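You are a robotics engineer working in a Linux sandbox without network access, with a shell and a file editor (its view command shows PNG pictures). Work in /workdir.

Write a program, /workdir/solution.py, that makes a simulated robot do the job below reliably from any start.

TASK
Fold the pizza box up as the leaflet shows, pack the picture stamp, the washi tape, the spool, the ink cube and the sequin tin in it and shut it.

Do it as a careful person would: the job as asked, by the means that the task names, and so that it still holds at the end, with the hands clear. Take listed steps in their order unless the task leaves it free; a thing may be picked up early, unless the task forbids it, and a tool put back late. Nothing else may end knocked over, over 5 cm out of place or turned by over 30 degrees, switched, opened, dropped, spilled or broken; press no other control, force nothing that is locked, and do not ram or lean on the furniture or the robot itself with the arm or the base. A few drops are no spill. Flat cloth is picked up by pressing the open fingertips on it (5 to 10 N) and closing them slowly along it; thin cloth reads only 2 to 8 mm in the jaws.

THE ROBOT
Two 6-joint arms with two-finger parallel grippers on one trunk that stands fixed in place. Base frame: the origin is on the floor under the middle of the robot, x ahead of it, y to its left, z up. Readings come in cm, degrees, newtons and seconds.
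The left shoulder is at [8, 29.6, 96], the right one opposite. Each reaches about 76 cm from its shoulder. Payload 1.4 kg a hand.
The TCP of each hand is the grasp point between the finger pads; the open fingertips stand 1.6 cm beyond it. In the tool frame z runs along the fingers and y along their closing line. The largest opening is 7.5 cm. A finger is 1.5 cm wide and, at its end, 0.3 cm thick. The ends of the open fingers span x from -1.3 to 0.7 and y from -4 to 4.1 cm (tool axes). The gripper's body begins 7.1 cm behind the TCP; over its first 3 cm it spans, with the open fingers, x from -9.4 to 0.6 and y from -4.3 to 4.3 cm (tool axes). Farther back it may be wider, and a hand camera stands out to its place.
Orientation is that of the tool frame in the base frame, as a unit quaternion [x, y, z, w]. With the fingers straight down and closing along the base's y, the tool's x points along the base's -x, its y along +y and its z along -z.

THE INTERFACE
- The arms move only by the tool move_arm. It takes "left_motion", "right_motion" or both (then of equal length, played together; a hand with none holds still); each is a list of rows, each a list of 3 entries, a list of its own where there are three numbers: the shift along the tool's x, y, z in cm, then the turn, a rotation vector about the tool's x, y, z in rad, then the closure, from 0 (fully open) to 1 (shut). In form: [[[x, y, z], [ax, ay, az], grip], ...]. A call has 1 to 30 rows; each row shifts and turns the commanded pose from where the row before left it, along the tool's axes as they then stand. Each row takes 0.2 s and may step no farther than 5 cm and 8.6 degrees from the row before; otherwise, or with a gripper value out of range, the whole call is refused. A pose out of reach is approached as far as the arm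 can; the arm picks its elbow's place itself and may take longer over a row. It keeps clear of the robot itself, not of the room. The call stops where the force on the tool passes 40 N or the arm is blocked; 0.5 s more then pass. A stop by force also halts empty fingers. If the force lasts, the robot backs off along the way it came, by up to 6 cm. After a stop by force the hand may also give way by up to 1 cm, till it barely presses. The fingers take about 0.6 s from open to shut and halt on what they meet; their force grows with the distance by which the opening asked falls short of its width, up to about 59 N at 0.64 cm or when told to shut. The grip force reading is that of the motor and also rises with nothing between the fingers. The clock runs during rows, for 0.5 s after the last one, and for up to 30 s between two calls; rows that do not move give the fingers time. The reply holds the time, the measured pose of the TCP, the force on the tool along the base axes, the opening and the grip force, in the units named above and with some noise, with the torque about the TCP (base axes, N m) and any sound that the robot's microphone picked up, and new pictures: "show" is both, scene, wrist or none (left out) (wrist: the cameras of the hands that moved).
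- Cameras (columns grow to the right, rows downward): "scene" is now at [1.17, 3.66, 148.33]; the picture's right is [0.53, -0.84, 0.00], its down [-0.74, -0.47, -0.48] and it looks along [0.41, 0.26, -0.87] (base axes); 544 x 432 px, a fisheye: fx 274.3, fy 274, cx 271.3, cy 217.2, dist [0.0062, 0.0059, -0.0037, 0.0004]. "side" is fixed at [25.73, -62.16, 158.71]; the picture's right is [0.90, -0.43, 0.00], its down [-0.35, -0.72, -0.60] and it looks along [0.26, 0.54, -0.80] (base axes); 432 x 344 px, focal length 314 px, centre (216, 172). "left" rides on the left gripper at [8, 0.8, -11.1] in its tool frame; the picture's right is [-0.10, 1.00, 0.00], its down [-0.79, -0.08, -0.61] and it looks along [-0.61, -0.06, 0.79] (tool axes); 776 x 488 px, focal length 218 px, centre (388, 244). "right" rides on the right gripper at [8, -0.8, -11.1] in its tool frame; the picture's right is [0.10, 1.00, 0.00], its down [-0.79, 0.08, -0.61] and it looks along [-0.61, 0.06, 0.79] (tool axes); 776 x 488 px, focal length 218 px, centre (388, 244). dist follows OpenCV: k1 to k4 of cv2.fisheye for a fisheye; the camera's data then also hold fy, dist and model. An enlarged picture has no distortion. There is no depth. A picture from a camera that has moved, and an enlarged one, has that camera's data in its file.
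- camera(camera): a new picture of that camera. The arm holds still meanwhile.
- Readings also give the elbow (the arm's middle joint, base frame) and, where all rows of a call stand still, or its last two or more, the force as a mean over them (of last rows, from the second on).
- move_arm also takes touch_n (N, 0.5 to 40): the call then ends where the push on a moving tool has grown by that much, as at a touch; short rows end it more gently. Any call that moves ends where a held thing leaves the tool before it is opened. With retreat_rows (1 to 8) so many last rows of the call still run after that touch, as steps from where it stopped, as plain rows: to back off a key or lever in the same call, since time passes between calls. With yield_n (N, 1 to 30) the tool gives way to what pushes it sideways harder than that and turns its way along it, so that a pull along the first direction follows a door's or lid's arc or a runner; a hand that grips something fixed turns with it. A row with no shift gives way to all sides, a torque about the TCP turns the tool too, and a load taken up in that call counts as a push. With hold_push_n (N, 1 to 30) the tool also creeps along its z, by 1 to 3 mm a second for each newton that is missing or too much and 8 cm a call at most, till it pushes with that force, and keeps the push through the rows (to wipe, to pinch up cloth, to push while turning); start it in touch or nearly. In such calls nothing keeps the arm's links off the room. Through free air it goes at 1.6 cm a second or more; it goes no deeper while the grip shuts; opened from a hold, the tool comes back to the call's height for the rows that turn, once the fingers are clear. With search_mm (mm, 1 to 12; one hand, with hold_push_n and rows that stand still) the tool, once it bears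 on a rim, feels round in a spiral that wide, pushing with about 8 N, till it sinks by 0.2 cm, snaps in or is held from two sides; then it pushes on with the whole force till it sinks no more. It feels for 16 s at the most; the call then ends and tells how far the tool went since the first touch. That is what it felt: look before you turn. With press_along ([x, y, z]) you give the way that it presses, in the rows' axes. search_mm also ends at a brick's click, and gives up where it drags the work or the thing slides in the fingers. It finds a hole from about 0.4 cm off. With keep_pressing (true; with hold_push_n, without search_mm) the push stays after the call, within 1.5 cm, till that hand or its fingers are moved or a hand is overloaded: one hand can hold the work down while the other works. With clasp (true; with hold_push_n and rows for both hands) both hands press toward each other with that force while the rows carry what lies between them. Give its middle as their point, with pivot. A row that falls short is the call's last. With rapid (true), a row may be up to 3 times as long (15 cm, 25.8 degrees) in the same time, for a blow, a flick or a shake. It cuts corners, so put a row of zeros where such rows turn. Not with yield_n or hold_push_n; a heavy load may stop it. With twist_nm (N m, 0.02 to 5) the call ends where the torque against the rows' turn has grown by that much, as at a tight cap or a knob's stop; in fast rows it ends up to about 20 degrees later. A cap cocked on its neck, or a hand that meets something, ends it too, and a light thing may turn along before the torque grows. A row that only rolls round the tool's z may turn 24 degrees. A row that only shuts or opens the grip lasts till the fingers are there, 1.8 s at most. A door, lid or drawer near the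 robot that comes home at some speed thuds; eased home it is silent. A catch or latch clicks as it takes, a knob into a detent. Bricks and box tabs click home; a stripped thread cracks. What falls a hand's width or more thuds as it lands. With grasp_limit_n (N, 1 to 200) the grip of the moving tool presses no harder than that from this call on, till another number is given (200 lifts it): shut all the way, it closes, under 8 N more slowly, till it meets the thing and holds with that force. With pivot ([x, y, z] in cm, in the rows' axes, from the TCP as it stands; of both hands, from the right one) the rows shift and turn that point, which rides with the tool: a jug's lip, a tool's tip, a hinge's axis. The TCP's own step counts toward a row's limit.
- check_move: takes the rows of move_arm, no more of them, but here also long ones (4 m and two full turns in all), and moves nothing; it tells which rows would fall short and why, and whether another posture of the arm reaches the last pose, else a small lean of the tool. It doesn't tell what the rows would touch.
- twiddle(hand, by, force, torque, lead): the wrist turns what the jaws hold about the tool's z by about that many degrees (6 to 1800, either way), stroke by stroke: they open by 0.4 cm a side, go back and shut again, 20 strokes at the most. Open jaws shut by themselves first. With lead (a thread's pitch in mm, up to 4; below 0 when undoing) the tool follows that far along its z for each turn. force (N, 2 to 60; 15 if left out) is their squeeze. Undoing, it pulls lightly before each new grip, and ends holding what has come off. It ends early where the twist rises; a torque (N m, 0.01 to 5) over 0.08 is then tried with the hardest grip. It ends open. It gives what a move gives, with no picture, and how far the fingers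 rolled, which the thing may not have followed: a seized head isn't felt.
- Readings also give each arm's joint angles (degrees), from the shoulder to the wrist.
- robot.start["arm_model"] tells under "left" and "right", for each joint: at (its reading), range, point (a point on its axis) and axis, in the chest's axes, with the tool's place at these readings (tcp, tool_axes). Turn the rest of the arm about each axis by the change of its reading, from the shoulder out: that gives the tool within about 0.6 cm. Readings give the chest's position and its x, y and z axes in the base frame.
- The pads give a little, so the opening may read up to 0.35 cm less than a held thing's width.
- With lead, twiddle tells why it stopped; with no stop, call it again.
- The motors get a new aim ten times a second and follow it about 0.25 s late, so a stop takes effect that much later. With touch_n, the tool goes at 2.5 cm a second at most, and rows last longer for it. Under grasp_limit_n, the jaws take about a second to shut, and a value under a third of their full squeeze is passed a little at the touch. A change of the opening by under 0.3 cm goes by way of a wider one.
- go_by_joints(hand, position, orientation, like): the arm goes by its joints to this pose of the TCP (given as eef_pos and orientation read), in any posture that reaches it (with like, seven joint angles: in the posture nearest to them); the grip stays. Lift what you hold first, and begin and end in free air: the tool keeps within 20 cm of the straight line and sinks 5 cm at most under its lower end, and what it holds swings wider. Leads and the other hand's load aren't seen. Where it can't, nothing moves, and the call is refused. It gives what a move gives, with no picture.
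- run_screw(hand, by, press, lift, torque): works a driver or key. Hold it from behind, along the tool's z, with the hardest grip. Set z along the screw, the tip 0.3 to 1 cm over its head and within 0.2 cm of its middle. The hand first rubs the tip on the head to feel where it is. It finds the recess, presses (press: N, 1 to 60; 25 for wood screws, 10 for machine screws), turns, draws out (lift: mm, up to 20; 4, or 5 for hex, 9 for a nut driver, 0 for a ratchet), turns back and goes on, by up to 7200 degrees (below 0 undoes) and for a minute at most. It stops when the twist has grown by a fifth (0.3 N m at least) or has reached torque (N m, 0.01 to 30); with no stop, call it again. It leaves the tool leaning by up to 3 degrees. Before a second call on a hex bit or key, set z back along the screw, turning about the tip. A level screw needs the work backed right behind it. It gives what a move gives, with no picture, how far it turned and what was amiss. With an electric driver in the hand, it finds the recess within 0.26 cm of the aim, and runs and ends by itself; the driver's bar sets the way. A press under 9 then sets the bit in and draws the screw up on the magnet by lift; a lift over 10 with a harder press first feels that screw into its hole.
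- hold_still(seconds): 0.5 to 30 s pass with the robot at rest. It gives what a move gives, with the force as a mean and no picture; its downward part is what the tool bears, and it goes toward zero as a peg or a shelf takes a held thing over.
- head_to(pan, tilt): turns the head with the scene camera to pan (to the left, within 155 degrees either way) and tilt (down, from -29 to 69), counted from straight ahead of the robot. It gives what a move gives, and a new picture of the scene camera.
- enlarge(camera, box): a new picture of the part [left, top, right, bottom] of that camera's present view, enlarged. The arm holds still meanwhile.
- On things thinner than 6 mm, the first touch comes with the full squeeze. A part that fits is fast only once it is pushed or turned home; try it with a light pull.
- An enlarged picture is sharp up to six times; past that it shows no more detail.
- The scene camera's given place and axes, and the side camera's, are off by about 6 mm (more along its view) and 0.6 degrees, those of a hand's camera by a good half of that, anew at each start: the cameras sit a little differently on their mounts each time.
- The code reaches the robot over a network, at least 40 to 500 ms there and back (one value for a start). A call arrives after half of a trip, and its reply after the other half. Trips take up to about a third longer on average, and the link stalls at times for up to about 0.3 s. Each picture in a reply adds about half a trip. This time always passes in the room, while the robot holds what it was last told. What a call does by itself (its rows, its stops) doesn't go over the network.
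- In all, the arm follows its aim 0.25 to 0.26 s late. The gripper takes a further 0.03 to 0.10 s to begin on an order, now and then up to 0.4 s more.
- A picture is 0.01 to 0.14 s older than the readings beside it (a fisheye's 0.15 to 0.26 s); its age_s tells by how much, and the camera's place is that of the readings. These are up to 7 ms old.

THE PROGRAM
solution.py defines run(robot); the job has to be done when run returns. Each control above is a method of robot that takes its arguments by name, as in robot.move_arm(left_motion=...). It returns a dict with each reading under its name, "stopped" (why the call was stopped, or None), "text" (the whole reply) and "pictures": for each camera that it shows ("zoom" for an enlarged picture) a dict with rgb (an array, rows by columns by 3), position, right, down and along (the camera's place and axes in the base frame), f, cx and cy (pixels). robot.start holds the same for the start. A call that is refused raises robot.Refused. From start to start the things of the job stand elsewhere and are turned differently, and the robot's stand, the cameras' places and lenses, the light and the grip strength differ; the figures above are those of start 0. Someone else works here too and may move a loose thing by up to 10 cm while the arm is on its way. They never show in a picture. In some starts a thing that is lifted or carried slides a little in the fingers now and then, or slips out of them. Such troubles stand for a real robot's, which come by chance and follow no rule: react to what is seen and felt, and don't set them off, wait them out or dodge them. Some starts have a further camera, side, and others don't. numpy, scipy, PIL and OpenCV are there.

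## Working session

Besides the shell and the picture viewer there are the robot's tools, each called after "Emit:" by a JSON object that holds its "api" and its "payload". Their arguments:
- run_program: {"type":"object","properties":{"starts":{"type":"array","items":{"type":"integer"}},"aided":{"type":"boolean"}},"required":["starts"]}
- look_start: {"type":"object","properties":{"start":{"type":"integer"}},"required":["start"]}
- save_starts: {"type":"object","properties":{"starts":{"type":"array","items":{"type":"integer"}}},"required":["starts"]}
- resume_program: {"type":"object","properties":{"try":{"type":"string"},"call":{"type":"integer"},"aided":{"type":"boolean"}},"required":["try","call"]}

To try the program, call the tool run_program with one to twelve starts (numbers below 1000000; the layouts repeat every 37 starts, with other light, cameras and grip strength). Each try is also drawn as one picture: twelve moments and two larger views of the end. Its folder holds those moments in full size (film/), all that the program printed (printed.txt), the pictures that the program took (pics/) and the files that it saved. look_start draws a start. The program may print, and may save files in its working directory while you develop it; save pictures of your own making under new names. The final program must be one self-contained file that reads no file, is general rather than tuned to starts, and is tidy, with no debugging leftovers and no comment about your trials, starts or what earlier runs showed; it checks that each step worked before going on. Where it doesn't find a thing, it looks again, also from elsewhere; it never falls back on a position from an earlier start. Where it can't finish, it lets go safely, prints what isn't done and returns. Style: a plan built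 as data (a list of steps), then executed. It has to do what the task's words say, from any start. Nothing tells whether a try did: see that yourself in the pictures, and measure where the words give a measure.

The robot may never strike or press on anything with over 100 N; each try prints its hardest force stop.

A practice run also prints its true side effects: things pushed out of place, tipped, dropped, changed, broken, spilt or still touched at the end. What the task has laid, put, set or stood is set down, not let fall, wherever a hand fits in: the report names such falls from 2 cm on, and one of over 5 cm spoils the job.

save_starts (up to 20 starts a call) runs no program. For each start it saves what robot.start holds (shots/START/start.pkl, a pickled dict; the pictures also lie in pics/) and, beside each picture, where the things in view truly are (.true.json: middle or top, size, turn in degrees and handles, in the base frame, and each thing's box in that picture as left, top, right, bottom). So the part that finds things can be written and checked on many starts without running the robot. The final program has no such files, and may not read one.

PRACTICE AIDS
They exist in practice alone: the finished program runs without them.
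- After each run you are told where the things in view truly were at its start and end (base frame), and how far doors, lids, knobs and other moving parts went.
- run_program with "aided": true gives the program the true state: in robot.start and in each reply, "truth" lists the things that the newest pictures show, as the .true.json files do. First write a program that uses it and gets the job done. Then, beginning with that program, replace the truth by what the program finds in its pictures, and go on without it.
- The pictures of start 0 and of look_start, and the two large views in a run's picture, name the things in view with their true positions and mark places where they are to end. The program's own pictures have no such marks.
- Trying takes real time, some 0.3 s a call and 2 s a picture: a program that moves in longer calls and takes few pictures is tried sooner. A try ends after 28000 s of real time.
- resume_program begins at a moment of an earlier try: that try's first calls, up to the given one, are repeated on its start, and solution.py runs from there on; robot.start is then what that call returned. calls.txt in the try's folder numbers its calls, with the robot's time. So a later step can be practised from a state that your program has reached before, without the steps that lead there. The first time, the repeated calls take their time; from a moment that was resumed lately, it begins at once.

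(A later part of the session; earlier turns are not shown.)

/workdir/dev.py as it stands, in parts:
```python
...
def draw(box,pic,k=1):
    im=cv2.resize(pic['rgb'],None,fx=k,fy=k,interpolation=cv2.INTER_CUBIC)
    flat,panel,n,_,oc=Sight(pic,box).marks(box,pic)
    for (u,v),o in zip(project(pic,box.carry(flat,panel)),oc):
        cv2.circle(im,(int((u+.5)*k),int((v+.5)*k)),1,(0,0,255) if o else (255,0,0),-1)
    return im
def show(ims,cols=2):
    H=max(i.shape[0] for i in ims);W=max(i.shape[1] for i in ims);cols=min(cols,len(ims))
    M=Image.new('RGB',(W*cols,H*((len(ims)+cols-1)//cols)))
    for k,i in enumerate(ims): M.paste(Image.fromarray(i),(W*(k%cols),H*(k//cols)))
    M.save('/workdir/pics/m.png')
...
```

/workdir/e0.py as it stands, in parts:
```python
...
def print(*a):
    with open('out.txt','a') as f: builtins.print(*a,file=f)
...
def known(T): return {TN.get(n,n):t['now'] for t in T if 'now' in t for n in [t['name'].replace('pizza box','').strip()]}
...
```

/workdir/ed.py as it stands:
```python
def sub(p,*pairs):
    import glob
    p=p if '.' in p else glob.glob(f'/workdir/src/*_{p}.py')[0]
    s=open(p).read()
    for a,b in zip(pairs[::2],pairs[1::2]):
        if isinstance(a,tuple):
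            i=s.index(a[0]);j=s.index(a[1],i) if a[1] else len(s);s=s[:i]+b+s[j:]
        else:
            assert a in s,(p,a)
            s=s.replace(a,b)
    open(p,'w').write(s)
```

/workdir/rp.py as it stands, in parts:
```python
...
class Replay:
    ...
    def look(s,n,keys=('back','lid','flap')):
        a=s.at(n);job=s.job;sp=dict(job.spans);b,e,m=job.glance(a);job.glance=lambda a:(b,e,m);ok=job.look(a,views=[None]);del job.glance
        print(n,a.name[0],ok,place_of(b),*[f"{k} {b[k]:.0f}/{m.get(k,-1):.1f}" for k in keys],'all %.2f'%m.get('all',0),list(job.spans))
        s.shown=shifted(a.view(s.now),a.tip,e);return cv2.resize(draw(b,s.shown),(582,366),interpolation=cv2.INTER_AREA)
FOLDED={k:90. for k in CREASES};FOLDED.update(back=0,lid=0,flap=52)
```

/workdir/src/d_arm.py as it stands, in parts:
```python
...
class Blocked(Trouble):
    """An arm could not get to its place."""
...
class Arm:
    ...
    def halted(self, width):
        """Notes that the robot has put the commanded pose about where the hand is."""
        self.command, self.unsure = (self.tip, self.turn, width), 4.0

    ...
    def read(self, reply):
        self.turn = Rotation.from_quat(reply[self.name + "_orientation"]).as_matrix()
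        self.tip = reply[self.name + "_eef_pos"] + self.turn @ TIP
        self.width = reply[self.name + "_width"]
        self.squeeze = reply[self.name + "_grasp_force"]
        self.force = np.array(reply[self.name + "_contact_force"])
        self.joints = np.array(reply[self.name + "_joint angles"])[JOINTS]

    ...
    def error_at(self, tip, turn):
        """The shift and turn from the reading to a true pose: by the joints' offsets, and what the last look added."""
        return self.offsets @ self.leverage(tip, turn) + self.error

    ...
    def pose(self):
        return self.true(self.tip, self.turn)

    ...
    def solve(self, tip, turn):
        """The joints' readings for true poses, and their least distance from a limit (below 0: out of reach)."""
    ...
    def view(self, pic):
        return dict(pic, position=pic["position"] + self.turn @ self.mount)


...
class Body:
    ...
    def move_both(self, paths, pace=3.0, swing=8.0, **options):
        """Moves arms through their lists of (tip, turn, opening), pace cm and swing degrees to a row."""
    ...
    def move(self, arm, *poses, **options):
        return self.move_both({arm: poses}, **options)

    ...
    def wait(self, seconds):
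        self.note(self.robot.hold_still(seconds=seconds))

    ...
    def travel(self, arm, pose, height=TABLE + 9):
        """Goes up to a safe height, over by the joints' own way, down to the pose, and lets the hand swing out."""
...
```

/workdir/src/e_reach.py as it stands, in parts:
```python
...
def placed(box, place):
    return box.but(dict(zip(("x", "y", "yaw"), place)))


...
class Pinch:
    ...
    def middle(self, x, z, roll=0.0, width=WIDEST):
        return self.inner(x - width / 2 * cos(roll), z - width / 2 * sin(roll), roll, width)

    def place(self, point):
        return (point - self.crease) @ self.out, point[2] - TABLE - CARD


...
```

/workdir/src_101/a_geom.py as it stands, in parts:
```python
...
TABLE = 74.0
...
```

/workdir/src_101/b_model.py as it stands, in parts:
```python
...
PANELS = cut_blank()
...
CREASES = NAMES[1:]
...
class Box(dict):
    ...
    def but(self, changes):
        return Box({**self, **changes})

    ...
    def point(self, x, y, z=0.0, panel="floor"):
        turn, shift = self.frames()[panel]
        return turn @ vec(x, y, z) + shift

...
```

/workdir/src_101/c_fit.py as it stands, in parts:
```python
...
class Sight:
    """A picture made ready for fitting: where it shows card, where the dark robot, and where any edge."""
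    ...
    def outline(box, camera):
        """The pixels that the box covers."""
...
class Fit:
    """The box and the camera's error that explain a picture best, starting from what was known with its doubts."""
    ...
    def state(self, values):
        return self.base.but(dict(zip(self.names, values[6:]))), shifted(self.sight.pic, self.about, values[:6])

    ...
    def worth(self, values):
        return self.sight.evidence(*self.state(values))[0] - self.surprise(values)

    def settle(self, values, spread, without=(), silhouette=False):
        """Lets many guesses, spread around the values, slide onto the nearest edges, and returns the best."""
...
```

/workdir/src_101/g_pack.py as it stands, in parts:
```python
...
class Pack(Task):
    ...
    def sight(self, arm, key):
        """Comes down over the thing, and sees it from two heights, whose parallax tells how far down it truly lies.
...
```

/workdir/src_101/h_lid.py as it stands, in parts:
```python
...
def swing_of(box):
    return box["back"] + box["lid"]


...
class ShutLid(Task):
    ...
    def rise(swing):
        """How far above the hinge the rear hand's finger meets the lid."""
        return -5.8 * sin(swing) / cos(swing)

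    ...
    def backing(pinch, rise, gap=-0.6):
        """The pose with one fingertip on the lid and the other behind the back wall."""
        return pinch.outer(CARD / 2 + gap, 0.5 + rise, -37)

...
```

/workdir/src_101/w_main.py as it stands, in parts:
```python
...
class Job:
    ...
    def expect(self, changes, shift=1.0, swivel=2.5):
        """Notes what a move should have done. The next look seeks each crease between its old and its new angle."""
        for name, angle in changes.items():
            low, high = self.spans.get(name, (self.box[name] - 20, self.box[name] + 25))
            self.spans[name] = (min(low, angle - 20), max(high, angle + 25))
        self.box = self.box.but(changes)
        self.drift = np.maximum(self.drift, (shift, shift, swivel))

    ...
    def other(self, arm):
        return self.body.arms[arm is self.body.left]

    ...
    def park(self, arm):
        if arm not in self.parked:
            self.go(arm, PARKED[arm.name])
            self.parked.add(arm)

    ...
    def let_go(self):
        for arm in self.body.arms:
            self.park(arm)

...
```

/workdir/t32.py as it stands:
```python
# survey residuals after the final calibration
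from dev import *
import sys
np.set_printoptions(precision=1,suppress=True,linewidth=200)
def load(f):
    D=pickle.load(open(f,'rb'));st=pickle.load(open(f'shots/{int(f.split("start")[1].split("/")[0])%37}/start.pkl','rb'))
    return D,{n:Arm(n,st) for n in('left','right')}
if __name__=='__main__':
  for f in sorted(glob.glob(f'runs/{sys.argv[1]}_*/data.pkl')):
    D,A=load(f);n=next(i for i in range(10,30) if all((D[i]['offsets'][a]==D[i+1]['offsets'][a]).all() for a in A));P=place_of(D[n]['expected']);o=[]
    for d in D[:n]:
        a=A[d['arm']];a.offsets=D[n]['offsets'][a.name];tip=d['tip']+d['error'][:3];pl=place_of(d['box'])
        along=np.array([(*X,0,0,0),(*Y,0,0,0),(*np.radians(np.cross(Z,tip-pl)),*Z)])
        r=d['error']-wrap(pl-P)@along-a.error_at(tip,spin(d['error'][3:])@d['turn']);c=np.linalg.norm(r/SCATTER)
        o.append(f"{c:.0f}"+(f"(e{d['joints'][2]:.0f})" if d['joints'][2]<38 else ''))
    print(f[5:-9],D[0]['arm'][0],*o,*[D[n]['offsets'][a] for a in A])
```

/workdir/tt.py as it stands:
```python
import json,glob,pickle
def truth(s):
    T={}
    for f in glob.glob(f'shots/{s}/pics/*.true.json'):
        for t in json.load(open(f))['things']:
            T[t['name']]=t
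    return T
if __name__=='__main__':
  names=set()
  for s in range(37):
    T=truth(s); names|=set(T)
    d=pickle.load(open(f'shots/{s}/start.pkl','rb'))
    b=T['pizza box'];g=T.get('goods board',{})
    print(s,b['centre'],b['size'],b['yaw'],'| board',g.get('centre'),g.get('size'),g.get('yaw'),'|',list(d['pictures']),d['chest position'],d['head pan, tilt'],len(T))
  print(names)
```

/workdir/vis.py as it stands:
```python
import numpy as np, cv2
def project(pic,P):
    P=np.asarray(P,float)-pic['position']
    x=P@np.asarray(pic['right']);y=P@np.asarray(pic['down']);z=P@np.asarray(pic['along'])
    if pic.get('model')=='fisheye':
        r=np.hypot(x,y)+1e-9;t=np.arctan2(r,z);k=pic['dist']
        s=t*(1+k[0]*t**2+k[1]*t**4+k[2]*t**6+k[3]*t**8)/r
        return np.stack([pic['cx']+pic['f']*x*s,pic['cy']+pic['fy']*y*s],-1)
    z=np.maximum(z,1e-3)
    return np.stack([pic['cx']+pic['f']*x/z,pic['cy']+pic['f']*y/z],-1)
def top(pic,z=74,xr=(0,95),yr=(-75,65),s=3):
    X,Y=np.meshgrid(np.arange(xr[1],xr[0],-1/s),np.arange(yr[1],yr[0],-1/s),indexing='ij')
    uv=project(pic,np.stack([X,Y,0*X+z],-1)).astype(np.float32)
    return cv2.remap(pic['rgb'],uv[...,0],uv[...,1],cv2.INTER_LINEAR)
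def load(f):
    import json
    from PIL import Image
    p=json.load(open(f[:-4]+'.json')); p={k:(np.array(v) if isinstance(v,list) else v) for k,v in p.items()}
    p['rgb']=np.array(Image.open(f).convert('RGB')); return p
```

```bash
cd /workdir && for t in t40 t42 t43 t23; do echo "--- $t"; cat $t.py; done; ls -d runs/10[0-3]_* | sed 's/runs\///' | tr '\n' ' '; sed -n 1,200p src/e_reach.py
```

```text
--- t40
from rp import *
R=Replay('103_start201');j=R.job
K=('back','lid','flap','right back ear','left back ear','right side','left side')
j.box=placed(j.box.but(FOLDED),(42,-10,200));j.drift=(5,5,15);I=[]
E={k:90 for k in K[3:]}
for n in 726,729,732: j.expect(E,.2,.5);R.look(n,K)
j.expect({'back':16,'lid':0});R.look(740,K);R.look(745,K)
j.box=placed(j.box,(46,-12,183));j.expect(E,1.5,4);R.look(752,K);R.look(755,K)
for n in 761,764,767,770,776,779:
    j.expect({'back':10,'lid':0},2,4);I+=[R.look(n,K)]
C=[cv2.resize(R.pic(R.file(n))['rgb'][y:y+183,x:x+291],(582,366),interpolation=cv2.INTER_CUBIC) for n,x,y in((729,60,90),(752,20,90),(767,20,90))]
show([np.clip(c*1.6,0,255).astype(np.uint8) for c in C]+I[:1]+I[2:4],3)
--- t42
from rp import *
R=Replay('103_start208');j=R.job;print([a.offsets for a in j.body.arms])
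j.box=placed(j.box.but(FOLDED).but(dict(back=14,flap=60)),(49,-10,25));j.drift=(3,3,8);I=[]
def L(n):
    I.append(R.look(n));print('     flap edge',j.box.local(j.box.point(0,34.25,0,'flap'))[1:]+(8.65,0))
def C(n,s,**k): j.expect({'back':88,'lid':s-88,**k});L(n)
def end(stop):
    if stop: j.expect({"back": 20, "lid": 0}, 3, 6)
    j.expect({"back": 55, "lid": 55, "flap": 65});j.expect({"back": 88, "lid": 90, "flap": 90})
L(750);L(753);C(760,143);C(763,155)
for n in 767,769,771,773,775: C(n,160,flap=98)
end(1);L(780);L(782);L(784);C(789,143);C(792,155)
for n in 796,798: C(n,160,flap=98)
C(806,172,flap=95);end(0);L(811);L(813);L(815);C(819,143);end(1);L(822)
show([I[k] for k in(3,4,8,14,16,17)],3)
--- t43
from rp import *
R=Replay('103_start208');j=R.job;g=np.random.default_rng(1);I=[]
for k in range(8):
    j.box=placed(j.box.but({n:90+g.normal()*2.5 for n in CREASES}).but(dict(top=83+g.normal()*3,inner=96)),(49.6+g.normal()*.2,-9+g.normal()*.2,26));j.spans={};j.drift=(.2,.2,.4)
    j.expect({"back": 55, "lid": 55, "flap": 65});j.expect({"back": 88, "lid": 90, "flap": 90});im=R.look(811)
    if j.box['flap']<80 or k==0: I.append(im)
show(I[:3],3)
--- t23
from dev import *
import sys
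for f in sorted(glob.glob(f'runs/{sys.argv[1]}_*/log.pkl')):
    if open(f.replace('log.pkl','out.txt')).read().count('done:')<10: continue
    L=pickle.load(open(f,'rb'));K={};H=[];pre=None
    for r,c in L:
        K.update({t['name'][10:]:t['now'] for t in r.get('truth',[]) if 'now' in t})
        if K.get('back wall',0)>20 and not pre: pre=dict(K)
        H.append((r['clock'],K.get('back wall',0),K.get('lid',0),K.get('lid flap',0)))
    print(f[5:-8],'pre',[round(pre[k]) for k in('lid flap','left lid wing','right lid wing','left side','right side','front wall')],'end',[round(K[k],1) for k in('back wall','lid','lid flap','left lid wing','right lid wing','left side','right side','front wall')],[round(h[1]+h[2]) for h in H[-16::2]])
100_start10 100_start16 100_start17 100_start21 100_start22 100_start24 100_start25 100_start26 100_start27 100_start34 100_start35 100_start9 101_start1 101_start21 101_start26 101_start27 101_start28 101_start29 101_start30 101_start31 101_start32 101_start33 101_start34 101_start36 102_start32 103_start200 103_start201 103_start202 103_start203 103_start204 103_start205 103_start206 103_start207 103_start208 103_start209 103_start210 103_start217 # What can be reached, and where the box has to stand for it.

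HAND_CORNERS = np.array([(x, s * y, -h) for x, y, h in ((0, 0.5, 0), (-9.7, 5, 8.2), (0.6, 6, 7.5), (10, 3, 12),
                                                        (-4.5, 4, 22)) for s in (1, -1)], float)

HAND_BALLS = np.array([(8, 0, -13.5, 3.8), (-4.6, 0, -18, 7.6), (-6, 0, -25, 7), (0, 0, -2.5, 3.8), (-3, 0, -7, 4.6),
                       *((x, y, -10.2, 3.7) for x in (-7, -1.8) for y in (-2, 2))])

# One way to do a task: its settings, its poses for a box at the origin, the ways in which the other hand may
# steady the box meanwhile (None if it need not), and the arms that may take it.
Way = namedtuple("Way", "key poses cost rests arms", defaults=[None, ("left", "right")])


def hand_gap(poses, other):
    """The least gap between a hand at any of the poses and the other hand."""
    balls = np.array([tip + HAND_BALLS[:, :3] @ turn.T for tip, turn, _ in (other, *poses)])
    radii = HAND_BALLS[:, 3]
    return (np.linalg.norm(balls[1:, :, None] - balls[0], axis=-1) - radii[:, None] - radii).min()


def clashes(points, pose, margin=0.0):
    """How many of the points lie in the hand."""
    tip, turn, width = pose
    x, y, z = ((points - tip) @ turn).T
    y, h = abs(y), -z
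    beyond_pad = y - width / 2
    finger = [h, 8.7 - h, x + 0.9 + 0.87 * h, 0.9 - x, beyond_pad, 0.6 + 0.27 * h - beyond_pad]
    palm = [h - 8, 21 - h, x + 10, 1.5 - x, 5.2 - y]
    camera = [h - 11.3, 17 - h, x, 10.7 - x, 3.5 - y]
    return int(np.any([np.min(part, 0) > -margin for part in (finger, palm, camera)], 0).sum())


def raised_edges(box, *but):
    points = box.carry(MARK_AT, MARK_PANEL)
    return points[(points[:, 2] > TABLE + 1) & ~np.isin(MARK_PANEL, [NAMES.index(name) for name in but])]


def place_of(box):
    return vec(box["x"], box["y"], box["yaw"])


def placed(box, place):
    return box.but(dict(zip(("x", "y", "yaw"), place)))


def spread(places, points):
    """The turn of each place, and the points as they lie for a box at each place."""
    turns = Rotation.from_rotvec(np.radians(places[:, 2:]) * Z).as_matrix()
    return turns, points @ turns.transpose(0, 2, 1) + (places * (1, 1, 0))[:, None]


def carried(places, poses):
    """The tips and turns of the poses for a box at each place."""
    spins, tips = spread(places, np.array([pose[0] for pose in poses]))
    return tips, spins[:, None] @ np.array([pose[1] for pose in poses])


def forearm_gap(places, poses_by_arm):
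    """For each place of the box, the least gap between either forearm and the other arm."""
    balls = []
    for arm, poses in poses_by_arm.items():
        tips, turns = carried(places, poses)
        hand = tips[..., None, :] + HAND_BALLS[:3, :3] @ turns.swapaxes(-1, -2)
        balls.append(np.concatenate([arm.forearm(tips, turns), hand], -2))
    radii = np.r_[5, 5, 5, HAND_BALLS[:3, 3]]
    gaps = np.linalg.norm(balls[0][..., None, :] - balls[1][..., None, :, :], axis=-1) - radii[:, None] - radii
    gaps[..., 3:, 3:] = np.inf
    return np.nan_to_num(gaps.min((1, 2, 3)))


class Room:
    """The free strip of the table, from its near edge to what stands behind, and the goods board in it."""

    def __init__(self, near, far, board):
        self.near, self.far, self.board = near, far, board
        self.goods_height, self.barred, self.slack = 4, set(), 0

    def off_board(self, points):
        x, y, yaw = self.board
        return (abs(((points - (x, y, 0)) @ spin(Z * yaw))[..., :2]) - BOARD / 2).max(-1)

    def bare(self, points):
        """Whether nothing but the table and the box can show at these points."""
        return (points[..., 0] > self.near + 2) & (self.off_board(points) > 2)

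    def footing(self, places):
        """How far the box's weight lies from the table's edge at each place, whether the lid is open or shut."""
        return places[:, 0] - 6 * sin(places[:, 2]).clip(0) - self.near

    def box_room(self, box, places):
        """The least clearance of the box at each place, from the table's edge too."""
        corners = np.vstack([np.c_[PANELS[name][3], np.zeros(len(PANELS[name][3]))] @ turn.T + shift
                             for name, (turn, shift) in box.frames().items()])
        _, points = spread(places, np.vstack([corners, box.carry(MARK_AT, MARK_PANEL)[::8]]))
        x, y, height = np.moveaxis(points - TABLE * Z, -1, 0)
        from_goods = np.maximum(self.off_board(points) + 1.3 * (height > 2.5), height - self.goods_height)
        return np.min([self.footing(places) - 5, self.far - x.max(1), x.min(1) - 15, 68 - abs(y).max(1), from_goods.min(1)], 0)

    def reach(self, arm, poses, places):
        """For each place of the box, the margin in degrees with which the arm can take all the poses.

        A fingertip on the card needs the table under it; one beside the card only has to miss the table's edge.
        """
        tips, turns, widths = (np.array(column) for column in zip(*poses))
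        at, turned = carried(places, poses)
        margin = arm.solve(at, turned)[1].min(1)
        good = margin > -self.slack
        if good.any():
            hands = HAND_CORNERS * np.where(HAND_CORNERS[:, 2:] == 0, widths[:, None, None] + 0.5, 1)
            corners = (tips[:, None] + hands @ turns.transpose(0, 2, 1)).reshape(-1, 3)
            height = corners[:, 2] - TABLE
            points = spread(places[good], corners)[1]
            from_goods = np.maximum(self.off_board(points), height - self.goods_height)
            room = np.minimum(self.far + 0.3 * height - points[..., 0], from_goods)
            from_edge = points[..., 0] - self.near
            on_table = np.select([height < 0.1, height < 1], [abs(from_edge + 0.4) - 1.4, from_edge - 1.8], np.inf)
            margin[good] = np.min([margin[good], 8 * room.min(1), 8 * on_table.min(1)], 0)
        return margin + self.slack

    def viewpoints(self, arm, box, count):
        """Poses over the blank that differ so as to tell most about the offsets of an arm's joints."""
        poses, origin, here = [], placed(box, (0, 0, 0)), place_of(box)[None]
        for x, y, aside, (lean, lean_aside), distance in product(
                (-10, 0, 10), (-11, 4, 20), (-60, 0, 60), ((0, 0), (22, 0), (42, 0), (30, 60), (30, -60)), (8, 15)):
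            bearing = arm.bearing(box.point(x, y)) - box["yaw"]
            turn = hand_turn(bearing + aside, lean, bearing + lean_aside)
            pose = origin.point(x, y, 2) - distance * turn[:, 2], turn, WIDEST
            tip, turned = (part[0, 0] for part in carried(here, [pose]))
            if self.reach(arm, [pose], here)[0] > 4 and arm.solve(tip, turned)[0][2] > 40:
                poses.append((tip, turned, WIDEST))
        gains = np.array([rows @ rows.T for rows in (arm.leverage(*pose[:2]) / SCATTER for pose in poses)])
        chosen = []
        for _ in range(min(count, len(poses))):
            chosen.append(np.linalg.det(np.eye(6) + gains[chosen].sum(0) + gains).argmax())
        return [poses[number] for number in chosen]

    def options(self, arms, ways, places, to_beat=0.0):
        """Yields each arm, way and rest of the other hand, with its margin at each place, less a share of its cost."""
        known = {}
        for (arm, other), way in product((arms, arms[::-1]), ways):
            if arm.name not in way.arms:
                continue
            margin = self.reach(arm, way.poses, places) - way.cost / 3
            if way.rests is None and (arm, way.key, None) not in self.barred:
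                yield margin, arm, way, None
            for rest in way.rests if way.rests and (margin > 0).any() else ():
                if (other, rest.key) not in known:
                    known[other, rest.key] = self.reach(other, rest.poses, places) - rest.cost / 3
                between = heading(way.poses[0][0] - rest.poses[0][0]) + places[:, 2]
                uncrossed = (95 - abs(wrap(between - heading(arm.pivots[0] - other.pivots[0])))) / 3
                both = np.min([margin, known[other, rest.key], uncrossed], 0)
                good = both > np.maximum(0, to_beat)
                if good.any() and (arm, way.key, rest.key) not in self.barred:
                    gap = forearm_gap(places[good], {arm: way.poses, other: rest.poses[1:2]})
                    both[good] = np.minimum(both[good], 3 * (gap - 2.5))
                    yield both, arm, way, rest

    def best_reach(self, arms, ways, places):
        best = np.full(len(places), -60.0)
        for margin, *_ in self.options(arms, ways, places, best):
            np.maximum(best, margin, out=best)
        return best

    def choose(self, arms, ways, place, resting=None):
        """The arm, way and rest that suit best where the box stands; None if none will do."""
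        def effort(arm, way):
            if resting and resting[:2] == (arm, way.key):
                return -3
            spins, tips = spread(place[None], way.poses[0][0][None])
            journey = abs(arm.solve(tips[0, 0], spins[0] @ way.poses[0][1])[0] - arm.joints).sum()
            return 0.7 * way.cost + np.nan_to_num(journey) ** 0.5 / 2

        scored = [(min(margin[0], 9) - effort(arm, way) - (effort(arms[arm is arms[0]], rest) if rest else 0),
                   arm, way, rest) for margin, arm, way, rest in self.options(arms, ways, place[None]) if margin[0] > 0]
        return max(scored, key=lambda option: option[0])[1:] if scored else None

    def drawing(self, arm, box, poses):
        """The best straight row of places, from where the box stands, at which the arm takes one pose after the other."""
        moves = np.array(list(product(range(-20, 21, 2), range(-24, 25, 2), range(-48, 49, 6))), float)
        rows = place_of(box) + np.linspace(0, 1, len(poses))[:, None, None] * moves
        origin = placed(box, (0, 0, 0))
        margin = np.min([np.minimum(self.reach(arm, [pose], places), 3 * self.box_room(origin, places))
                         for pose, places in zip(poses[2:], rows[2:])], 0)
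        return rows[:, np.argmax(np.minimum(margin, 8) - 0.1 * np.linalg.norm(moves * (1, 1, 0.4), axis=1))]

    def better_place(self, arms, box, wanted, needed, later):
        """A place that suits one of the wanted lists of ways, and many others; with the arm and hold to get there."""
        here, origin = place_of(box), placed(box, (0, 0, 0))
        moves = np.array(list(product(range(-22, 23, 2), range(-36, 37, 3), range(-110, 111, 10))), float)
        moves = moves[self.box_room(origin, here + moves) > 0]
        if len(moves) < 200:
            moves = np.vstack([moves + between for between in product((0, 1), (0, 1.5), (0, 5))])
        moves = moves[self.box_room(origin, here + moves) > 1.5]
        if needed:
            moves = moves[self.best_reach(arms, needed, here + moves) > 4]
        margins = np.array([self.best_reach(arms, ways, here + moves) for ways in wanted])
        suited = margins.max(0) > np.clip(margins.max(initial=0) - 2, 0.5, 3)
        moves, margins = moves[suited], margins[:, suited]
        if not len(moves):
            return None
```

```bash
cd /workdir && cp -r src src_103 && ls runs/103_start201/pics | grep png | sort -n | tail -10 | tr '\n' ' '; tail -32 runs/103_start201/calls.txt | cut -c1-110
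cat > t48.py <<'E'
from rp import *
import time
R=Replay('103_start201');j=R.job
K=('back','lid','flap','right back ear','left back ear','right side','left side')
j.box=placed(j.box.but(FOLDED),(42,-10,200));j.drift=(5,5,15);I=[]
E={k:90 for k in K[3:]}
for n in 726,729,732: j.expect(E,.2,.5);R.look(n)
j.expect({'back':16,'lid':0});R.look(740);R.look(745)
j.box=placed(j.box,(46,-12,183));j.expect(E,1.5,4);R.look(752);R.look(755)
def L(n): t=time.process_time();I.append(R.look(n));print('    %.1fs'%(time.process_time()-t))
def C(n,s,**k): j.expect({'back':88,'lid':s-88,**k});L(n)
def end(stop):
    if stop: j.expect({"back": 20, "lid": 0}, 3, 6)
    j.expect({"back": 55, "lid": 55, "flap": 65});j.expect({"back": 88, "lid": 90, "flap": 90})
C(761,143);end(1);L(764);L(767);L(770);C(776,143);end(1);L(779);L(783)
E
python3 t48.py
```

```text
752_left.png 755_right.png 761_left.png 764_left.png 767_left.png 770_right.png 776_left.png 779_left.png 783_right.png 791_right.png 699 1543.2 s move_arm
700 1545.4 s move_arm
701 1545.6 s camera
702 1572.8 s move_arm
703 1575.7 s move_arm
704 1575.9 s camera
705 1588.2 s move_arm
706 1588.3 s camera
707 1594.8 s move_arm
708 1597.3 s move_arm
709 1597.5 s camera
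710 1605.1 s move_arm
711 1609.2 s move_arm
712 1612.5 s move_arm
713 1616.8 s move_arm
714 1618.9 s move_arm
715 1619.1 s camera
716 1645.7 s move_arm
717 1648.6 s move_arm
718 1648.8 s camera
719 1674.0 s move_arm
720 1679.4 s move_arm
721 1679.6 s camera
722 1682.0 s move_arm
723 1683.9 s move_arm
724 1684.8 s move_arm
725 1685.7 s move_arm
726 1696.4 s hold_still
727 1698.7 s move_arm
728 1700.2 s move_arm
729 1700.4 s camera
730 1706.2 s move_arm
726 l True [ 42.7  -9.6 202.5] back 0/-1.0 lid 0/0.9 flap 52/1.0 all 0.87 []
729 l True [ 42.6  -9.6 202.9] back -0/-1.0 lid 1/1.0 flap 54/1.0 all 0.95 []
732 r True [ 42.7  -9.8 202.9] back -0/-1.0 lid 1/1.0 flap 54/1.0 all 0.99 ['right back ear', 'left back ear', 'right side', 'left side']
740 r True [ 42.6 -10.1 203.3] back 14/-1.0 lid -1/1.0 flap 55/1.0 all 0.99 ['right back ear', 'left back ear', 'right side', 'left side', 'back']
745 r True [ 42.6  -9.9 203.3] back 17/0.9 lid -1/-1.0 flap 55/-1.0 all 0.95 []
752 l True [ 45.1  -9.7 184.6] back 14/1.0 lid -2/0.9 flap 56/1.0 all 0.96 []
755 r True [ 45.  -10.2 184.6] back 13/1.0 lid -1/0.9 flap 60/1.0 all 0.94 []
761 l True [ 45.  -10.8 184.2] back 118/0.4 lid 47/0.4 flap 59/0.4 all 0.72 ['back', 'lid']
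    23.8s
764 l True [ 45.  -10.8 184.6] back 5/-1.0 lid 1/1.0 flap 87/0.9 all 0.93 ['back']
    8.2s
767 l True [ 45.1 -10.7 184.6] back 6/0.9 lid 0/0.9 flap 87/0.6 all 0.93 []
    3.0s
770 r True [ 45.1 -10.7 184.6] back 6/1.0 lid -0/1.0 flap 87/0.3 all 0.80 []
    1.1s
776 l True [ 45.  -11.3 184.7] back 103/0.9 lid 76/0.7 flap 84/0.6 all 0.79 []
    22.2s
779 l True [ 44.9 -11.3 184.9] back 103/1.0 lid 77/0.6 flap 83/0.5 all 0.80 []
    21.4s
783 r True [ 45.1 -11.4 184.5] back 101/-1.0 lid 76/1.0 flap 83/1.0 all 1.00 []
    0.3s
```

```bash
cd /workdir && cat > t49.py <<'E'
from dev import *
M={}
for f in sorted(glob.glob('runs/10[01]_*/log.pkl')):
    L=pickle.load(open(f,'rb'))
    K={}
    for r,c in L:
        for t in r.get('truth',[]):
            if 'now' in t: n=t['name'][10:];a=K.get(n,(999,-999));K[n]=(min(a[0],t['now']),max(a[1],t['now']))
    for n,a in K.items(): M.setdefault(n,[]).append(a)
for n,a in M.items(): a=np.array(a);print(n,a[:,0].min().round(),np.sort(a[:,1]).round()[[0,len(a)//2,-3,-2,-1]])
E
python3 t49.py; cat t44.py | head -30
```

```text
right front ear -66.0 [  0. 156. 157. 157. 157.]
right side -6.0 [138. 150. 156. 156. 159.]
front wall -7.0 [ 1. 90. 90. 90. 90.]
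wall top -3.0 [-0. 97. 98. 98. 98.]
inner wall -1.0 [ -0. 109. 110. 110. 110.]
right back ear -66.0 [  1. 162. 163. 163. 163.]
back wall -8.0 [ 0. 90. 91. 91. 91.]
left front ear -53.0 [  0. 155. 157. 157. 157.]
right lid wing -0.0 [  0. 159. 164. 165. 165.]
lid -2.0 [ 0. 94. 94. 95. 95.]
lid flap 0.0 [  0. 111. 115. 115. 116.]
left lid wing -0.0 [  0. 158. 164. 166. 166.]
left back ear -53.0 [  1. 160. 162. 162. 163.]
left side -0.0 [  1. 150. 152. 153. 155.]
from t32 import *
def kn(T): return {t['name'][10:]:t['now'] for t in T if 'now' in t}
for f in sorted(glob.glob(f'runs/{sys.argv[1]}/data.pkl')):
    D=pickle.load(open(f,'rb'));o=[]
    for d in D:
        e=d['expected'];b=Box(d['box']);K=kn(d['truth'])
        if e['back']==88 and e['lid'] in(67,72):
            p=b.local(b.point(0,34.25,0,'flap'))
            o.append(f"| {swing_of(b):.0f}({K.get('back wall',90)+K.get('lid',np.nan):.0f})" if e['lid']==67 else f"[{swing_of(b):.0f} f{b['flap']:.0f} x{-p[1]-8.65:.1f} z{p[2]-.3:.1f}]")
    print(f[5:-9],*o)
```

```bash
cd /workdir && cat > p.py <<'E'
from ed import sub
sub('fit','''# Fitting the box's edges to pictures.

''','''# Fitting the box's edges to pictures.

UTMOST = {"back": 89, "lid": 95}  # where the sides stop them

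''',
'''        self.values = self.known.copy()
''','''        self.utmost = np.r_[np.full(6, np.inf), [UTMOST.get(name, np.inf) for name in loose]]
        self.values = self.known.copy()
''',
'''        return np.minimum(5 * np.log1p(((values - self.known) / self.doubt) ** 2 / 9), 45 / self.doubt).sum(-1)
''','''        unlikely = np.minimum(5 * np.log1p(((values - self.known) / self.doubt) ** 2 / 9), 45 / self.doubt)
        return (unlikely + 0.5 * (values - self.utmost).clip(0) ** 2).sum(-1)
''',
'''                guesses = guesses + np.linalg.solve(matrix, drift[..., None])[..., 0]
''','''                beyond = (guesses - self.utmost).clip(0)[..., None]
                guesses += np.linalg.solve(matrix + (beyond > 0) * np.eye(len(values)), drift[..., None] - beyond)[..., 0]
''',
('    def solve(self, spans):','            for name in CREASES *'),
'''    def solve(self, spans, formerly):
        """Finds the place first, then each crease that may lie anywhere in a span, then all together.

        While the match is poor it starts again: from the creases' former angles, and from the box's silhouette alone.
        """
        found, starts = [], [(angles, spans, False) for angles in ({}, *formerly)]
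        for angles, without, silhouette in (*starts, ({}, spans, True), ({}, (), True)):
            values = np.r_[self.values[:6], list(map(angles.get, self.names, self.values[6:]))]
            values = self.settle(values, 1.0, without, silhouette)
''')
sub('main','''        self.drift, self.doubt, self.spans = (2, 2, 4), (0.7, 0.7, 0.6, 3, 3, 2), {}
''','''        self.drift, self.doubt = (2, 2, 4), (0.7, 0.7, 0.6, 3, 3, 2)
        self.spans, self.formerly = {}, []
''',
'''        self.box = self.box.but(changes)
''','''        if any(PANELS[name][0] in changes for name in changes):
            self.formerly.append({name: self.box[name] for name in changes})
        self.box = self.box.but(changes)
''',
'fit.solve(self.spans)','fit.solve(self.spans, self.formerly)',
'''            found = max(found, fit.solve(self.spans, self.formerly), key=lambda option: option[2].get("all", 0) + 0.05 * (option is found))
''','''            moved = fit.solve(self.spans, self.formerly)
            if moved[2].get("all", 0) > found[2].get("all", 0) + 0.05:
                return moved
''',
'''        self.drift = (0.2, 0.2, 0.4)
''','''        self.drift, self.formerly = (0.2, 0.2, 0.4), []
''')
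E
python3 p.py; grep -n "\.solve(" src/*.py | grep -v "arm.solve\|linalg\|self.solve"; python3 t48.py | tail -14; python3 t42.py | grep -v edge; python3 t43.py
```

```text
src/w_main.py:80:        found = fit.solve(self.spans, self.formerly)
src/w_main.py:83:            moved = fit.solve(self.spans, self.formerly)
761 l True [ 45.  -10.8 184.2] back 9/-1.0 lid -5/0.8 flap 58/0.8 all 0.86 ['back']
    29.8s
764 l True [ 44.9 -10.9 184.6] back 90/1.0 lid 91/0.6 flap 91/0.9 all 0.80 []
    97.9s
767 l True [ 45.  -10.8 184.4] back 91/0.7 lid 92/0.6 flap 93/0.9 all 0.81 []
    1.2s
770 r True [ 44.9 -10.7 184.4] back 89/0.7 lid 91/0.8 flap 93/-1.0 all 0.75 []
    0.8s
776 l True [ 45.  -11.4 185. ] back 90/1.0 lid 91/0.6 flap 93/0.9 all 0.82 []
    14.3s
779 l True [ 45.1 -11.7 185.5] back 90/1.0 lid 91/0.6 flap 90/0.9 all 0.83 []
    41.1s
783 r True [ 45.3 -11.5 184.9] back 88/-1.0 lid 88/1.0 flap 90/0.1 all 0.92 []
    0.3s
[array([-0.4,  0.6, -0.3,  1.4,  1.8, -1.6]), array([ 1.2,  0.1, -0. , -0.9,  0.9,  0.9])]
750 r True [ 51.6 -12.2  25.8] back 14/1.0 lid -1/0.9 flap 60/0.9 all 0.90 []
753 l True [ 51.6 -12.3  25.7] back 14/1.0 lid -1/0.9 flap 58/1.0 all 0.95 []
760 r True [ 51.6 -12.2  25.6] back 92/0.9 lid 52/0.9 flap 58/0.8 all 0.90 []
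763 r True [ 52.1 -12.9  24.8] back 90/0.9 lid 62/0.6 flap 58/1.0 all 0.84 []
767 r True [ 51.9 -12.7  26.2] back 89/1.0 lid 74/1.0 flap 81/0.9 all 0.94 []
769 r True [ 51.8 -12.3  26.3] back 88/1.0 lid 77/1.0 flap 81/0.9 all 0.92 []
771 r True [ 51.7 -11.9  26.6] back 88/1.0 lid 77/1.0 flap 80/0.9 all 0.91 []
773 r True [ 51.6 -11.7  26.6] back 90/1.0 lid 76/1.0 flap 80/0.9 all 0.88 []
775 r True [ 51.5 -11.3  27. ] back 89/0.0 lid 79/1.0 flap 76/0.9 all 0.83 ['back']
780 r True [49.1 -8.8 25.7] back 47/1.0 lid 51/1.0 flap 89/0.9 all 0.98 []
782 r True [49.1 -8.8 25.7] back 48/1.0 lid 50/1.0 flap 89/0.9 all 0.95 []
784 l True [49.2 -8.7 25.9] back 47/1.0 lid 49/0.5 flap 89/1.0 all 0.79 []
789 r True [49.2 -8.2 26.2] back 89/0.9 lid 59/0.8 flap 89/0.3 all 0.83 []
792 r True [49.6 -8.8 26.5] back 89/0.9 lid 62/0.4 flap 89/0.6 all 0.76 ['lid']
796 r True [49.4 -8.9 26.5] back 88/1.0 lid 72/1.0 flap 90/0.9 all 0.90 []
798 r True [49.3 -8.8 26.6] back 88/1.0 lid 73/1.0 flap 104/0.9 all 0.89 []
806 r True [49.7 -9.  26.1] back 87/1.0 lid 86/1.0 flap 89/0.9 all 0.90 []
811 r True [49.7 -9.  26. ] back 89/1.0 lid 91/1.0 flap 90/1.0 all 0.95 []
813 r True [49.6 -9.  26. ] back 89/1.0 lid 91/1.0 flap 90/1.0 all 0.94 []
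815 l True [49.7 -9.2 25.8] back 87/1.0 lid 92/1.0 flap 90/1.0 all 0.95 []
819 r True [49.5 -8.9 26.4] back 88/1.0 lid 92/1.0 flap 90/1.0 all 0.89 []
822 r True [49.8 -9.  26.2] back 89/1.0 lid 91/0.9 flap 91/1.0 all 0.93 []
811 r True [49.6 -9.1 26.3] back 89/1.0 lid 91/1.0 flap 90/1.0 all 0.95 []
811 r True [49.8 -9.  26.5] back 89/1.0 lid 91/1.0 flap 59/0.9 all 0.91 []
811 r True [49.7 -9.1 26.3] back 90/1.0 lid 90/1.0 flap 60/0.9 all 0.91 []
811 r True [49.9 -8.9 26.4] back 89/1.0 lid 91/1.0 flap 59/0.9 all 0.88 []
811 r True [49.7 -8.9 26. ] back 89/1.0 lid 91/1.0 flap 91/1.0 all 0.93 []
811 r True [49.8 -9.  26.4] back 89/1.0 lid 91/1.0 flap 90/1.0 all 0.92 []
811 r True [49.8 -9.  26.4] back 89/1.0 lid 91/1.0 flap 89/1.0 all 0.94 []
811 r True [49.7 -9.1 26.4] back 90/1.0 lid 90/1.0 flap 59/0.9 all 0.88 []
```

```bash
cd /workdir && cat > t50.py <<'E'
exec(open('t48.py').read().split('def L(n)')[0])
pickle.dump((dict(j.box),[a.error for a in j.body.arms]),open('s201.pkl','wb'))
a=R.at(764);pic=a.view(R.now);I=[]
for base in (dict(back=6,lid=0,flap=87),dict(back=88,lid=90,flap=90)):
  for st in (dict(back=6,lid=0,flap=87),dict(back=88,lid=90,flap=90)):
    loose={**dict(x=1,y=1,yaw=2),**{n:15 if n in st else 1.5 for n in CREASES}}
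    f=Fit(Sight(pic,j.box.but(base),j.room),j.box.but(st),a.tip,a.error_at(*a.pose())-.4*a.error,j.doubt,loose)
    b,e,m=f.solve({},[]);cam=f.state(f.values)[1]
    print(base,[round(b[k]) for k in st],round(f.worth(f.values),1),round(f.sight.gain[f.sight.outline(b,cam)>0].sum()/120,1),round(m['all'],2))
    if base['back']==88: I.append(cv2.resize(draw(b,cam),(582,366),interpolation=cv2.INTER_AREA))
I.append(cv2.resize(pic['rgb'],(582,366)));I.append(cv2.resize(np.repeat((f.sight.gain[...,None]*127+128).astype(np.uint8),3,2),(582,366)))
show(I,2)
E
python3 t50.py | tail -4
```

```text
{'back': 6, 'lid': 0, 'flap': 87} [7, -2, 83] 310.0 230.3 0.94
{'back': 6, 'lid': 0, 'flap': 87} [89, 92, 91] 211.9 172.5 0.82
{'back': 88, 'lid': 90, 'flap': 90} [7, -2, 82] 310.7 233.9 0.93
{'back': 88, 'lid': 90, 'flap': 90} [90, 91, 91] 209.7 173.6 0.8
```

View /workdir/pics/m.png

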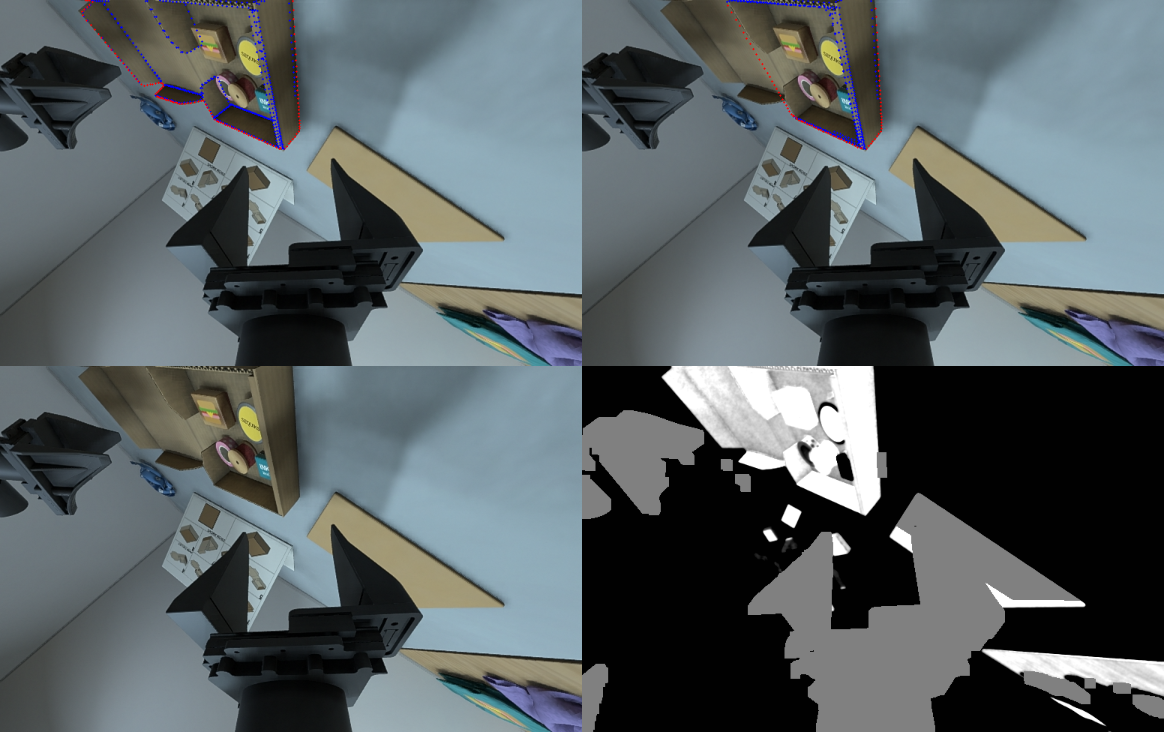

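```bash
cd /workdir && cat > p.py <<'E'
from ed import sub
sub('fit',('        """Finds the place first','            for name in CREASES *'),
'''        """Finds the place first, then each crease that may lie anywhere in a span, then all together.

        Creases that hang on each other start from their former angles if those suit better.
        While the match is poor it starts again from the box's silhouette alone.
        """
        found = []
        for without, silhouette in ((spans, False), (spans, True), ((), True)):
            values = self.settle(self.values, 1.0, without, silhouette)
            values = max((np.r_[values[:6], list(map(angles.get, self.names, values[6:]))] for angles in ({}, *formerly)),
                         key=self.worth)
''')
sub('lid','''        return swing_of(job.box) > 168 and job.box["flap"] > 80
''','''        return swing_of(job.box) > (168 if job.box["flap"] > 80 else 176)
''',
'''        return [pinch.middle(*at, -42, 0) for at in ((x + 2.5, z + 6), (x + 2, max(0.3, z - 6)), (x - 1.5, max(0.3, z - 6)))]
''','''        beyond, low = max(x + 2, pinch.place(box.point(0, 34.25, 0, "flap"))[0] + 1.1), max(0.3, z - 6)
        return [pinch.middle(*at, -42, 0) for at in ((beyond + 0.5, z + 6), (beyond, low), (x - 1.5, low))]
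''')
E
python3 p.py; python3 t48.py | tail -14; sed -n 1,75p src/f_fold.py
```

```text
761 l True [ 45.  -10.8 184.1] back 9/-1.0 lid -5/0.8 flap 59/0.8 all 0.86 ['back']
    21.4s
764 l True [ 45.  -10.8 184.5] back 7/-1.0 lid -2/1.0 flap 61/1.0 all 0.94 ['back']
    8.8s
767 l True [ 45.1 -10.7 184.4] back 7/0.9 lid -2/0.9 flap 60/1.0 all 0.95 []
    2.9s
770 r True [ 45.  -10.8 184.5] back 8/1.0 lid -3/1.0 flap 54/0.7 all 0.89 []
    0.5s
776 l True [ 45.  -11.3 184.2] back 7/-1.0 lid -3/0.8 flap 54/0.9 all 0.85 ['back']
    22.4s
779 l True [ 45.1 -11.4 184.5] back 5/-1.0 lid -0/1.0 flap 59/1.0 all 0.95 ['back']
    8.3s
783 r True [ 45.1 -11.3 184.3] back 5/-1.0 lid -0/-1.0 flap 59/-1.0 all 0.96 ['back']
    1.9s
# The tasks of folding.

PAUSE = 5  # rows in a second


def springs_back(angle):
    """Where a crease comes to rest after it was held at this angle."""
    return max(0.0, 0.6 * (angle - 10))


class Task:
    """Tells the ways to do it, makes one attempt, and tells whether it is done."""

    attempts = 4

    def prepare(self, job):
        """Finds what the task has to know besides the box."""

    def next_ways(self, box):
        """Ways of which one should be within reach too before this task is begun."""

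    def approach(self, job, arm, way, rest):
        job.steady(job.other(arm), rest)
        job.go(arm, job.in_room(way.poses[0]))
        job.look(arm)
        if rest and not job.resting:
            job.steady(job.other(arm), rest)
            job.go(arm, job.in_room(way.poses[0]))

    def check(self, job, arm, way):
        ways = self.ways(placed(job.box, (0, 0, 0)))
        pose = job.in_room(next((again for again in ways if again.key == way.key), way).poses[0])
        if arm.margin(pose) > -12:
            job.go(arm, pose)
            job.look(arm)
        else:
            job.look(arm, views=(0, 45, -45))


class Fold(Task):
    """Bends a panel up until it rests at least at the given angle.

    The inner finger holds the card down beside the crease while the outer one lifts the panel's edge,
    a little more in each attempt, and at last lays it over so that it springs back upright.
    """

    attempts = 30
    PRESS = 23
    TIGHT = (0.24, 0.32, 0.4, 0.28, 0.36)  # one after the other while the edge slips off

    def __init__(self, name, depth, least, over, stations=(-4, -2, 0, 2, 4), held=9):
        self.name, self.depth, self.least, self.over, self.stations = name, depth, least, over, stations
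        self.held, self.lifted_from = held, None
        self.bites = self.slips = self.ease = self.extra = 0

    def angle(self, box):
        return box[self.name]

    def done(self, job):
        return self.angle(job.box) >= self.least and self.name not in job.spans

    def check(self, job, arm, way):
        super().check(job, arm, way)
        if self.name in job.spans:
            job.look(arm, views=(0, 45, -45))

    def edge(self, box):
        """How far out and up the panel's edge lies."""
        return self.depth * cos(self.angle(box)), self.depth * sin(self.angle(box))

    def hover(self, box, pinch):
        x, z = self.edge(box)
        return pinch.outer(x + 0.7, max(z + 2, 4))

    def ways(self, box):
```

```bash
cd /workdir && cat > p.py <<'E'
from ed import sub
sub('lid','''        beyond, low = max(x + 2, pinch.place(box.point(0, 34.25, 0, "flap"))[0] + 1.1), max(0.3, z - 6)
''','''        flap_edge = box.but({"flap": 52}).point(0, 34.25, 0, "flap")
        beyond, low = max(x + 2, pinch.place(flap_edge)[0] + 1.1), max(0.3, z - 6)
''',
'''            body.move(helper, (tip, turn, 0), pace=0.3)
''','''            sunk -= 0.35 * (6.4 - z) * (z < 5.9)
            body.move_both({arm: [self.backing(back, self.rise(157) - sunk)], helper: [(tip, turn, 0)]}, pace=0.3)
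''',
'''        tip = tip - Z * (z - 4)
''','''        tip = tip - Z * min(z - 4, front.place(tip)[1] - 5.2)
''',
'arm.force[2] > 8','arm.force[2] > 10',
'''        tip = tip + 2.5 * front.out + 0.3 * Z
        body.move_both({arm: [self.backing(back, rise - 0.3)]''','''        tip = tip + 2.5 * front.out + 0.5 * Z
        body.move_both({arm: [self.backing(back, rise - 0.6)]''')
sub('arm','''    def travel(self, arm, pose, height=TABLE + 9):''','''    def travel(self, arm, pose, height, pace):''',
'pose, *still, pace=4.5)','pose, *still, pace=pace, swing=1.8 * pace)')
sub('main',('        if not (self.body.travel','    def park'),'''        for pace in (4.4, 2, 1.2, 1.2):
            if self.body.travel(arm, pose, height, pace):
                return
            self.body.wait(3)
            arm.halted(arm.command[2])
        raise Blocked(f"the {arm.name} arm could not get to its place")

''',
('    def let_go(self):','    def shift_box'),'''    def let_go(self):
        """Parks both arms. One that is blocked tries again after the other."""
        for arm in self.body.arms * 2:
            with suppress(Blocked, self.robot.Refused):
                self.park(arm)

''',
'''    job.let_go()
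''','''    job.let_go()
    if len(job.parked) < 2:
        print("not done: an arm could not be drawn back")
''')
E
python3 p.py; sed -n 1,20p src/a_geom.py; grep -n "travel(" src/*.py; grep -n "class Pinch" -A42 src/e_reach.py; tail -20 src/w_main.py
```

```text
import re
from collections import namedtuple
from itertools import product

import cv2
import numpy as np
from scipy.spatial.transform import Rotation

# Geometry. Lengths are in cm, angles in degrees.

X, Y, Z = np.eye(3)
DOWN = np.diag([-1.0, 1.0, -1.0])
TABLE = 74.0
CARD = 0.28
BOARD = np.array([15.0, 27.0])
BOARD_TOP = TABLE + 0.8


def vec(*numbers):
    return np.array(numbers, float)
src/d_arm.py:285:    def travel(self, arm, pose, height, pace):
src/w_main.py:128:            if self.body.travel(arm, pose, height, pace):
223:class Pinch:
224-    """Poses of a hand whose jaws close across a crease that lies on the table.
225-
226-    Places are given outward from the crease and up from the card; a roll lifts the outer finger.
227-    """
228-
229-    def __init__(self, box, name, station, flip, pitch, roll):
230-        _, at, out, _ = PANELS[name]
231-        self.roll = roll
232-        self.out = box.way(*out)
233-        self.along = np.cross(Z, self.out)
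234-        self.crease = box.point(at[0], at[1], CARD + 0.6 * abs(sin(pitch))) + self.along * station
235-        self.upright = hand_turn(heading(self.out) + 90 * flip) @ spin(-Y * pitch)
236-
237-    def inner(self, x, z, roll=0.0, width=WIDEST):
238-        """The pose with the inner fingertip at this place."""
239-        turn = spin(-self.along * roll)
240-        tip = self.crease + self.out * x + Z * (z + 0.3 * max(0, sin(roll))) + turn @ self.out * width / 2
241-        return tip, turn @ self.upright, width
242-
243-    def outer(self, x, z, roll=0.0, width=WIDEST):
244-        return self.inner(x - width * cos(roll), z - width * sin(roll), roll, width)
245-
246-    def middle(self, x, z, roll=0.0, width=WIDEST):
247-        return self.inner(x - width / 2 * cos(roll), z - width / 2 * sin(roll), roll, width)
248-
249-    def place(self, point):
250-        return (point - self.crease) @ self.out, point[2] - TABLE - CARD
251-
252-
253-def pinch_ways(box, name, stations, poses, but, pitches=(0, 15, 28), rolls=(0,)):
254-    """The ways to work across a crease; poses(pinch) are those that count, and the panels in but may be touched."""
255-    edges, ways = raised_edges(box, *but), []
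256-    for key in product(stations, (1, -1), pitches, rolls):
257-        taken = poses(Pinch(box, name, *key))
258-        cost = 0.5 * abs(key[0]) + 0.1 * (key[2] + abs(key[3]))
259-        ways.append(Way(key, taken, cost + max(clashes(edges, pose) for pose in taken)))
260-    return ways
261-
262-
263-def presses(box, spots, width=5.0, leans=(0, 22, 36), changes=()):
264-    """The ways to press a flat panel to the table, clear of the panels through all changes. Poses: over it, on it."""
265-    edges, ways = np.vstack([raised_edges(box.but(change)) for change in ({}, *changes)]), []
        ("press the tabs home", [PressRidge()]),
    ]


def run(robot):
    job, plan = Job(robot), make_plan()
    finished = 0
    try:
        job.survey()
        for task in dict.fromkeys(task for _, tasks in plan for task in tasks):
            task.prepare(job)
        for title, tasks in plan:
            job.work(tasks, next((later for _, later in plan[finished:] if later is not tasks), []))
            finished += 1
            print("done:", title)
    except (Trouble, robot.Refused) as trouble:
        print(f"stopped, as {trouble}; not done:", ", ".join(title for title, _ in plan[finished:]))
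    job.let_go()
    if len(job.parked) < 2:
        print("not done: an arm could not be drawn back")
```

```bash
cd /workdir && sed -i 's/^from itertools import product/from contextlib import suppress\nfrom itertools import product/' src/a_geom.py && python3 sim.py 8 14 2>&1 | tail -4 && python3 sim.py smoke 2>&1 | tail -3; sh mk.sh
```

```text
14 cpu 45 clock 1388 bad 0 ||lc||||||||||
8 cpu 50 clock 1382 bad 0 ||lc|||rc|||||||
 spot 41 sequin tin [37.8 36.2 74.8] [0.7 0.5]
 spot 43 picture stamp [36.9 26.9 74.8] [0.7 0.4]
 L0 c44/0 t0 r m0.9 x 44 y -10 yaw 153
06:08:32
```

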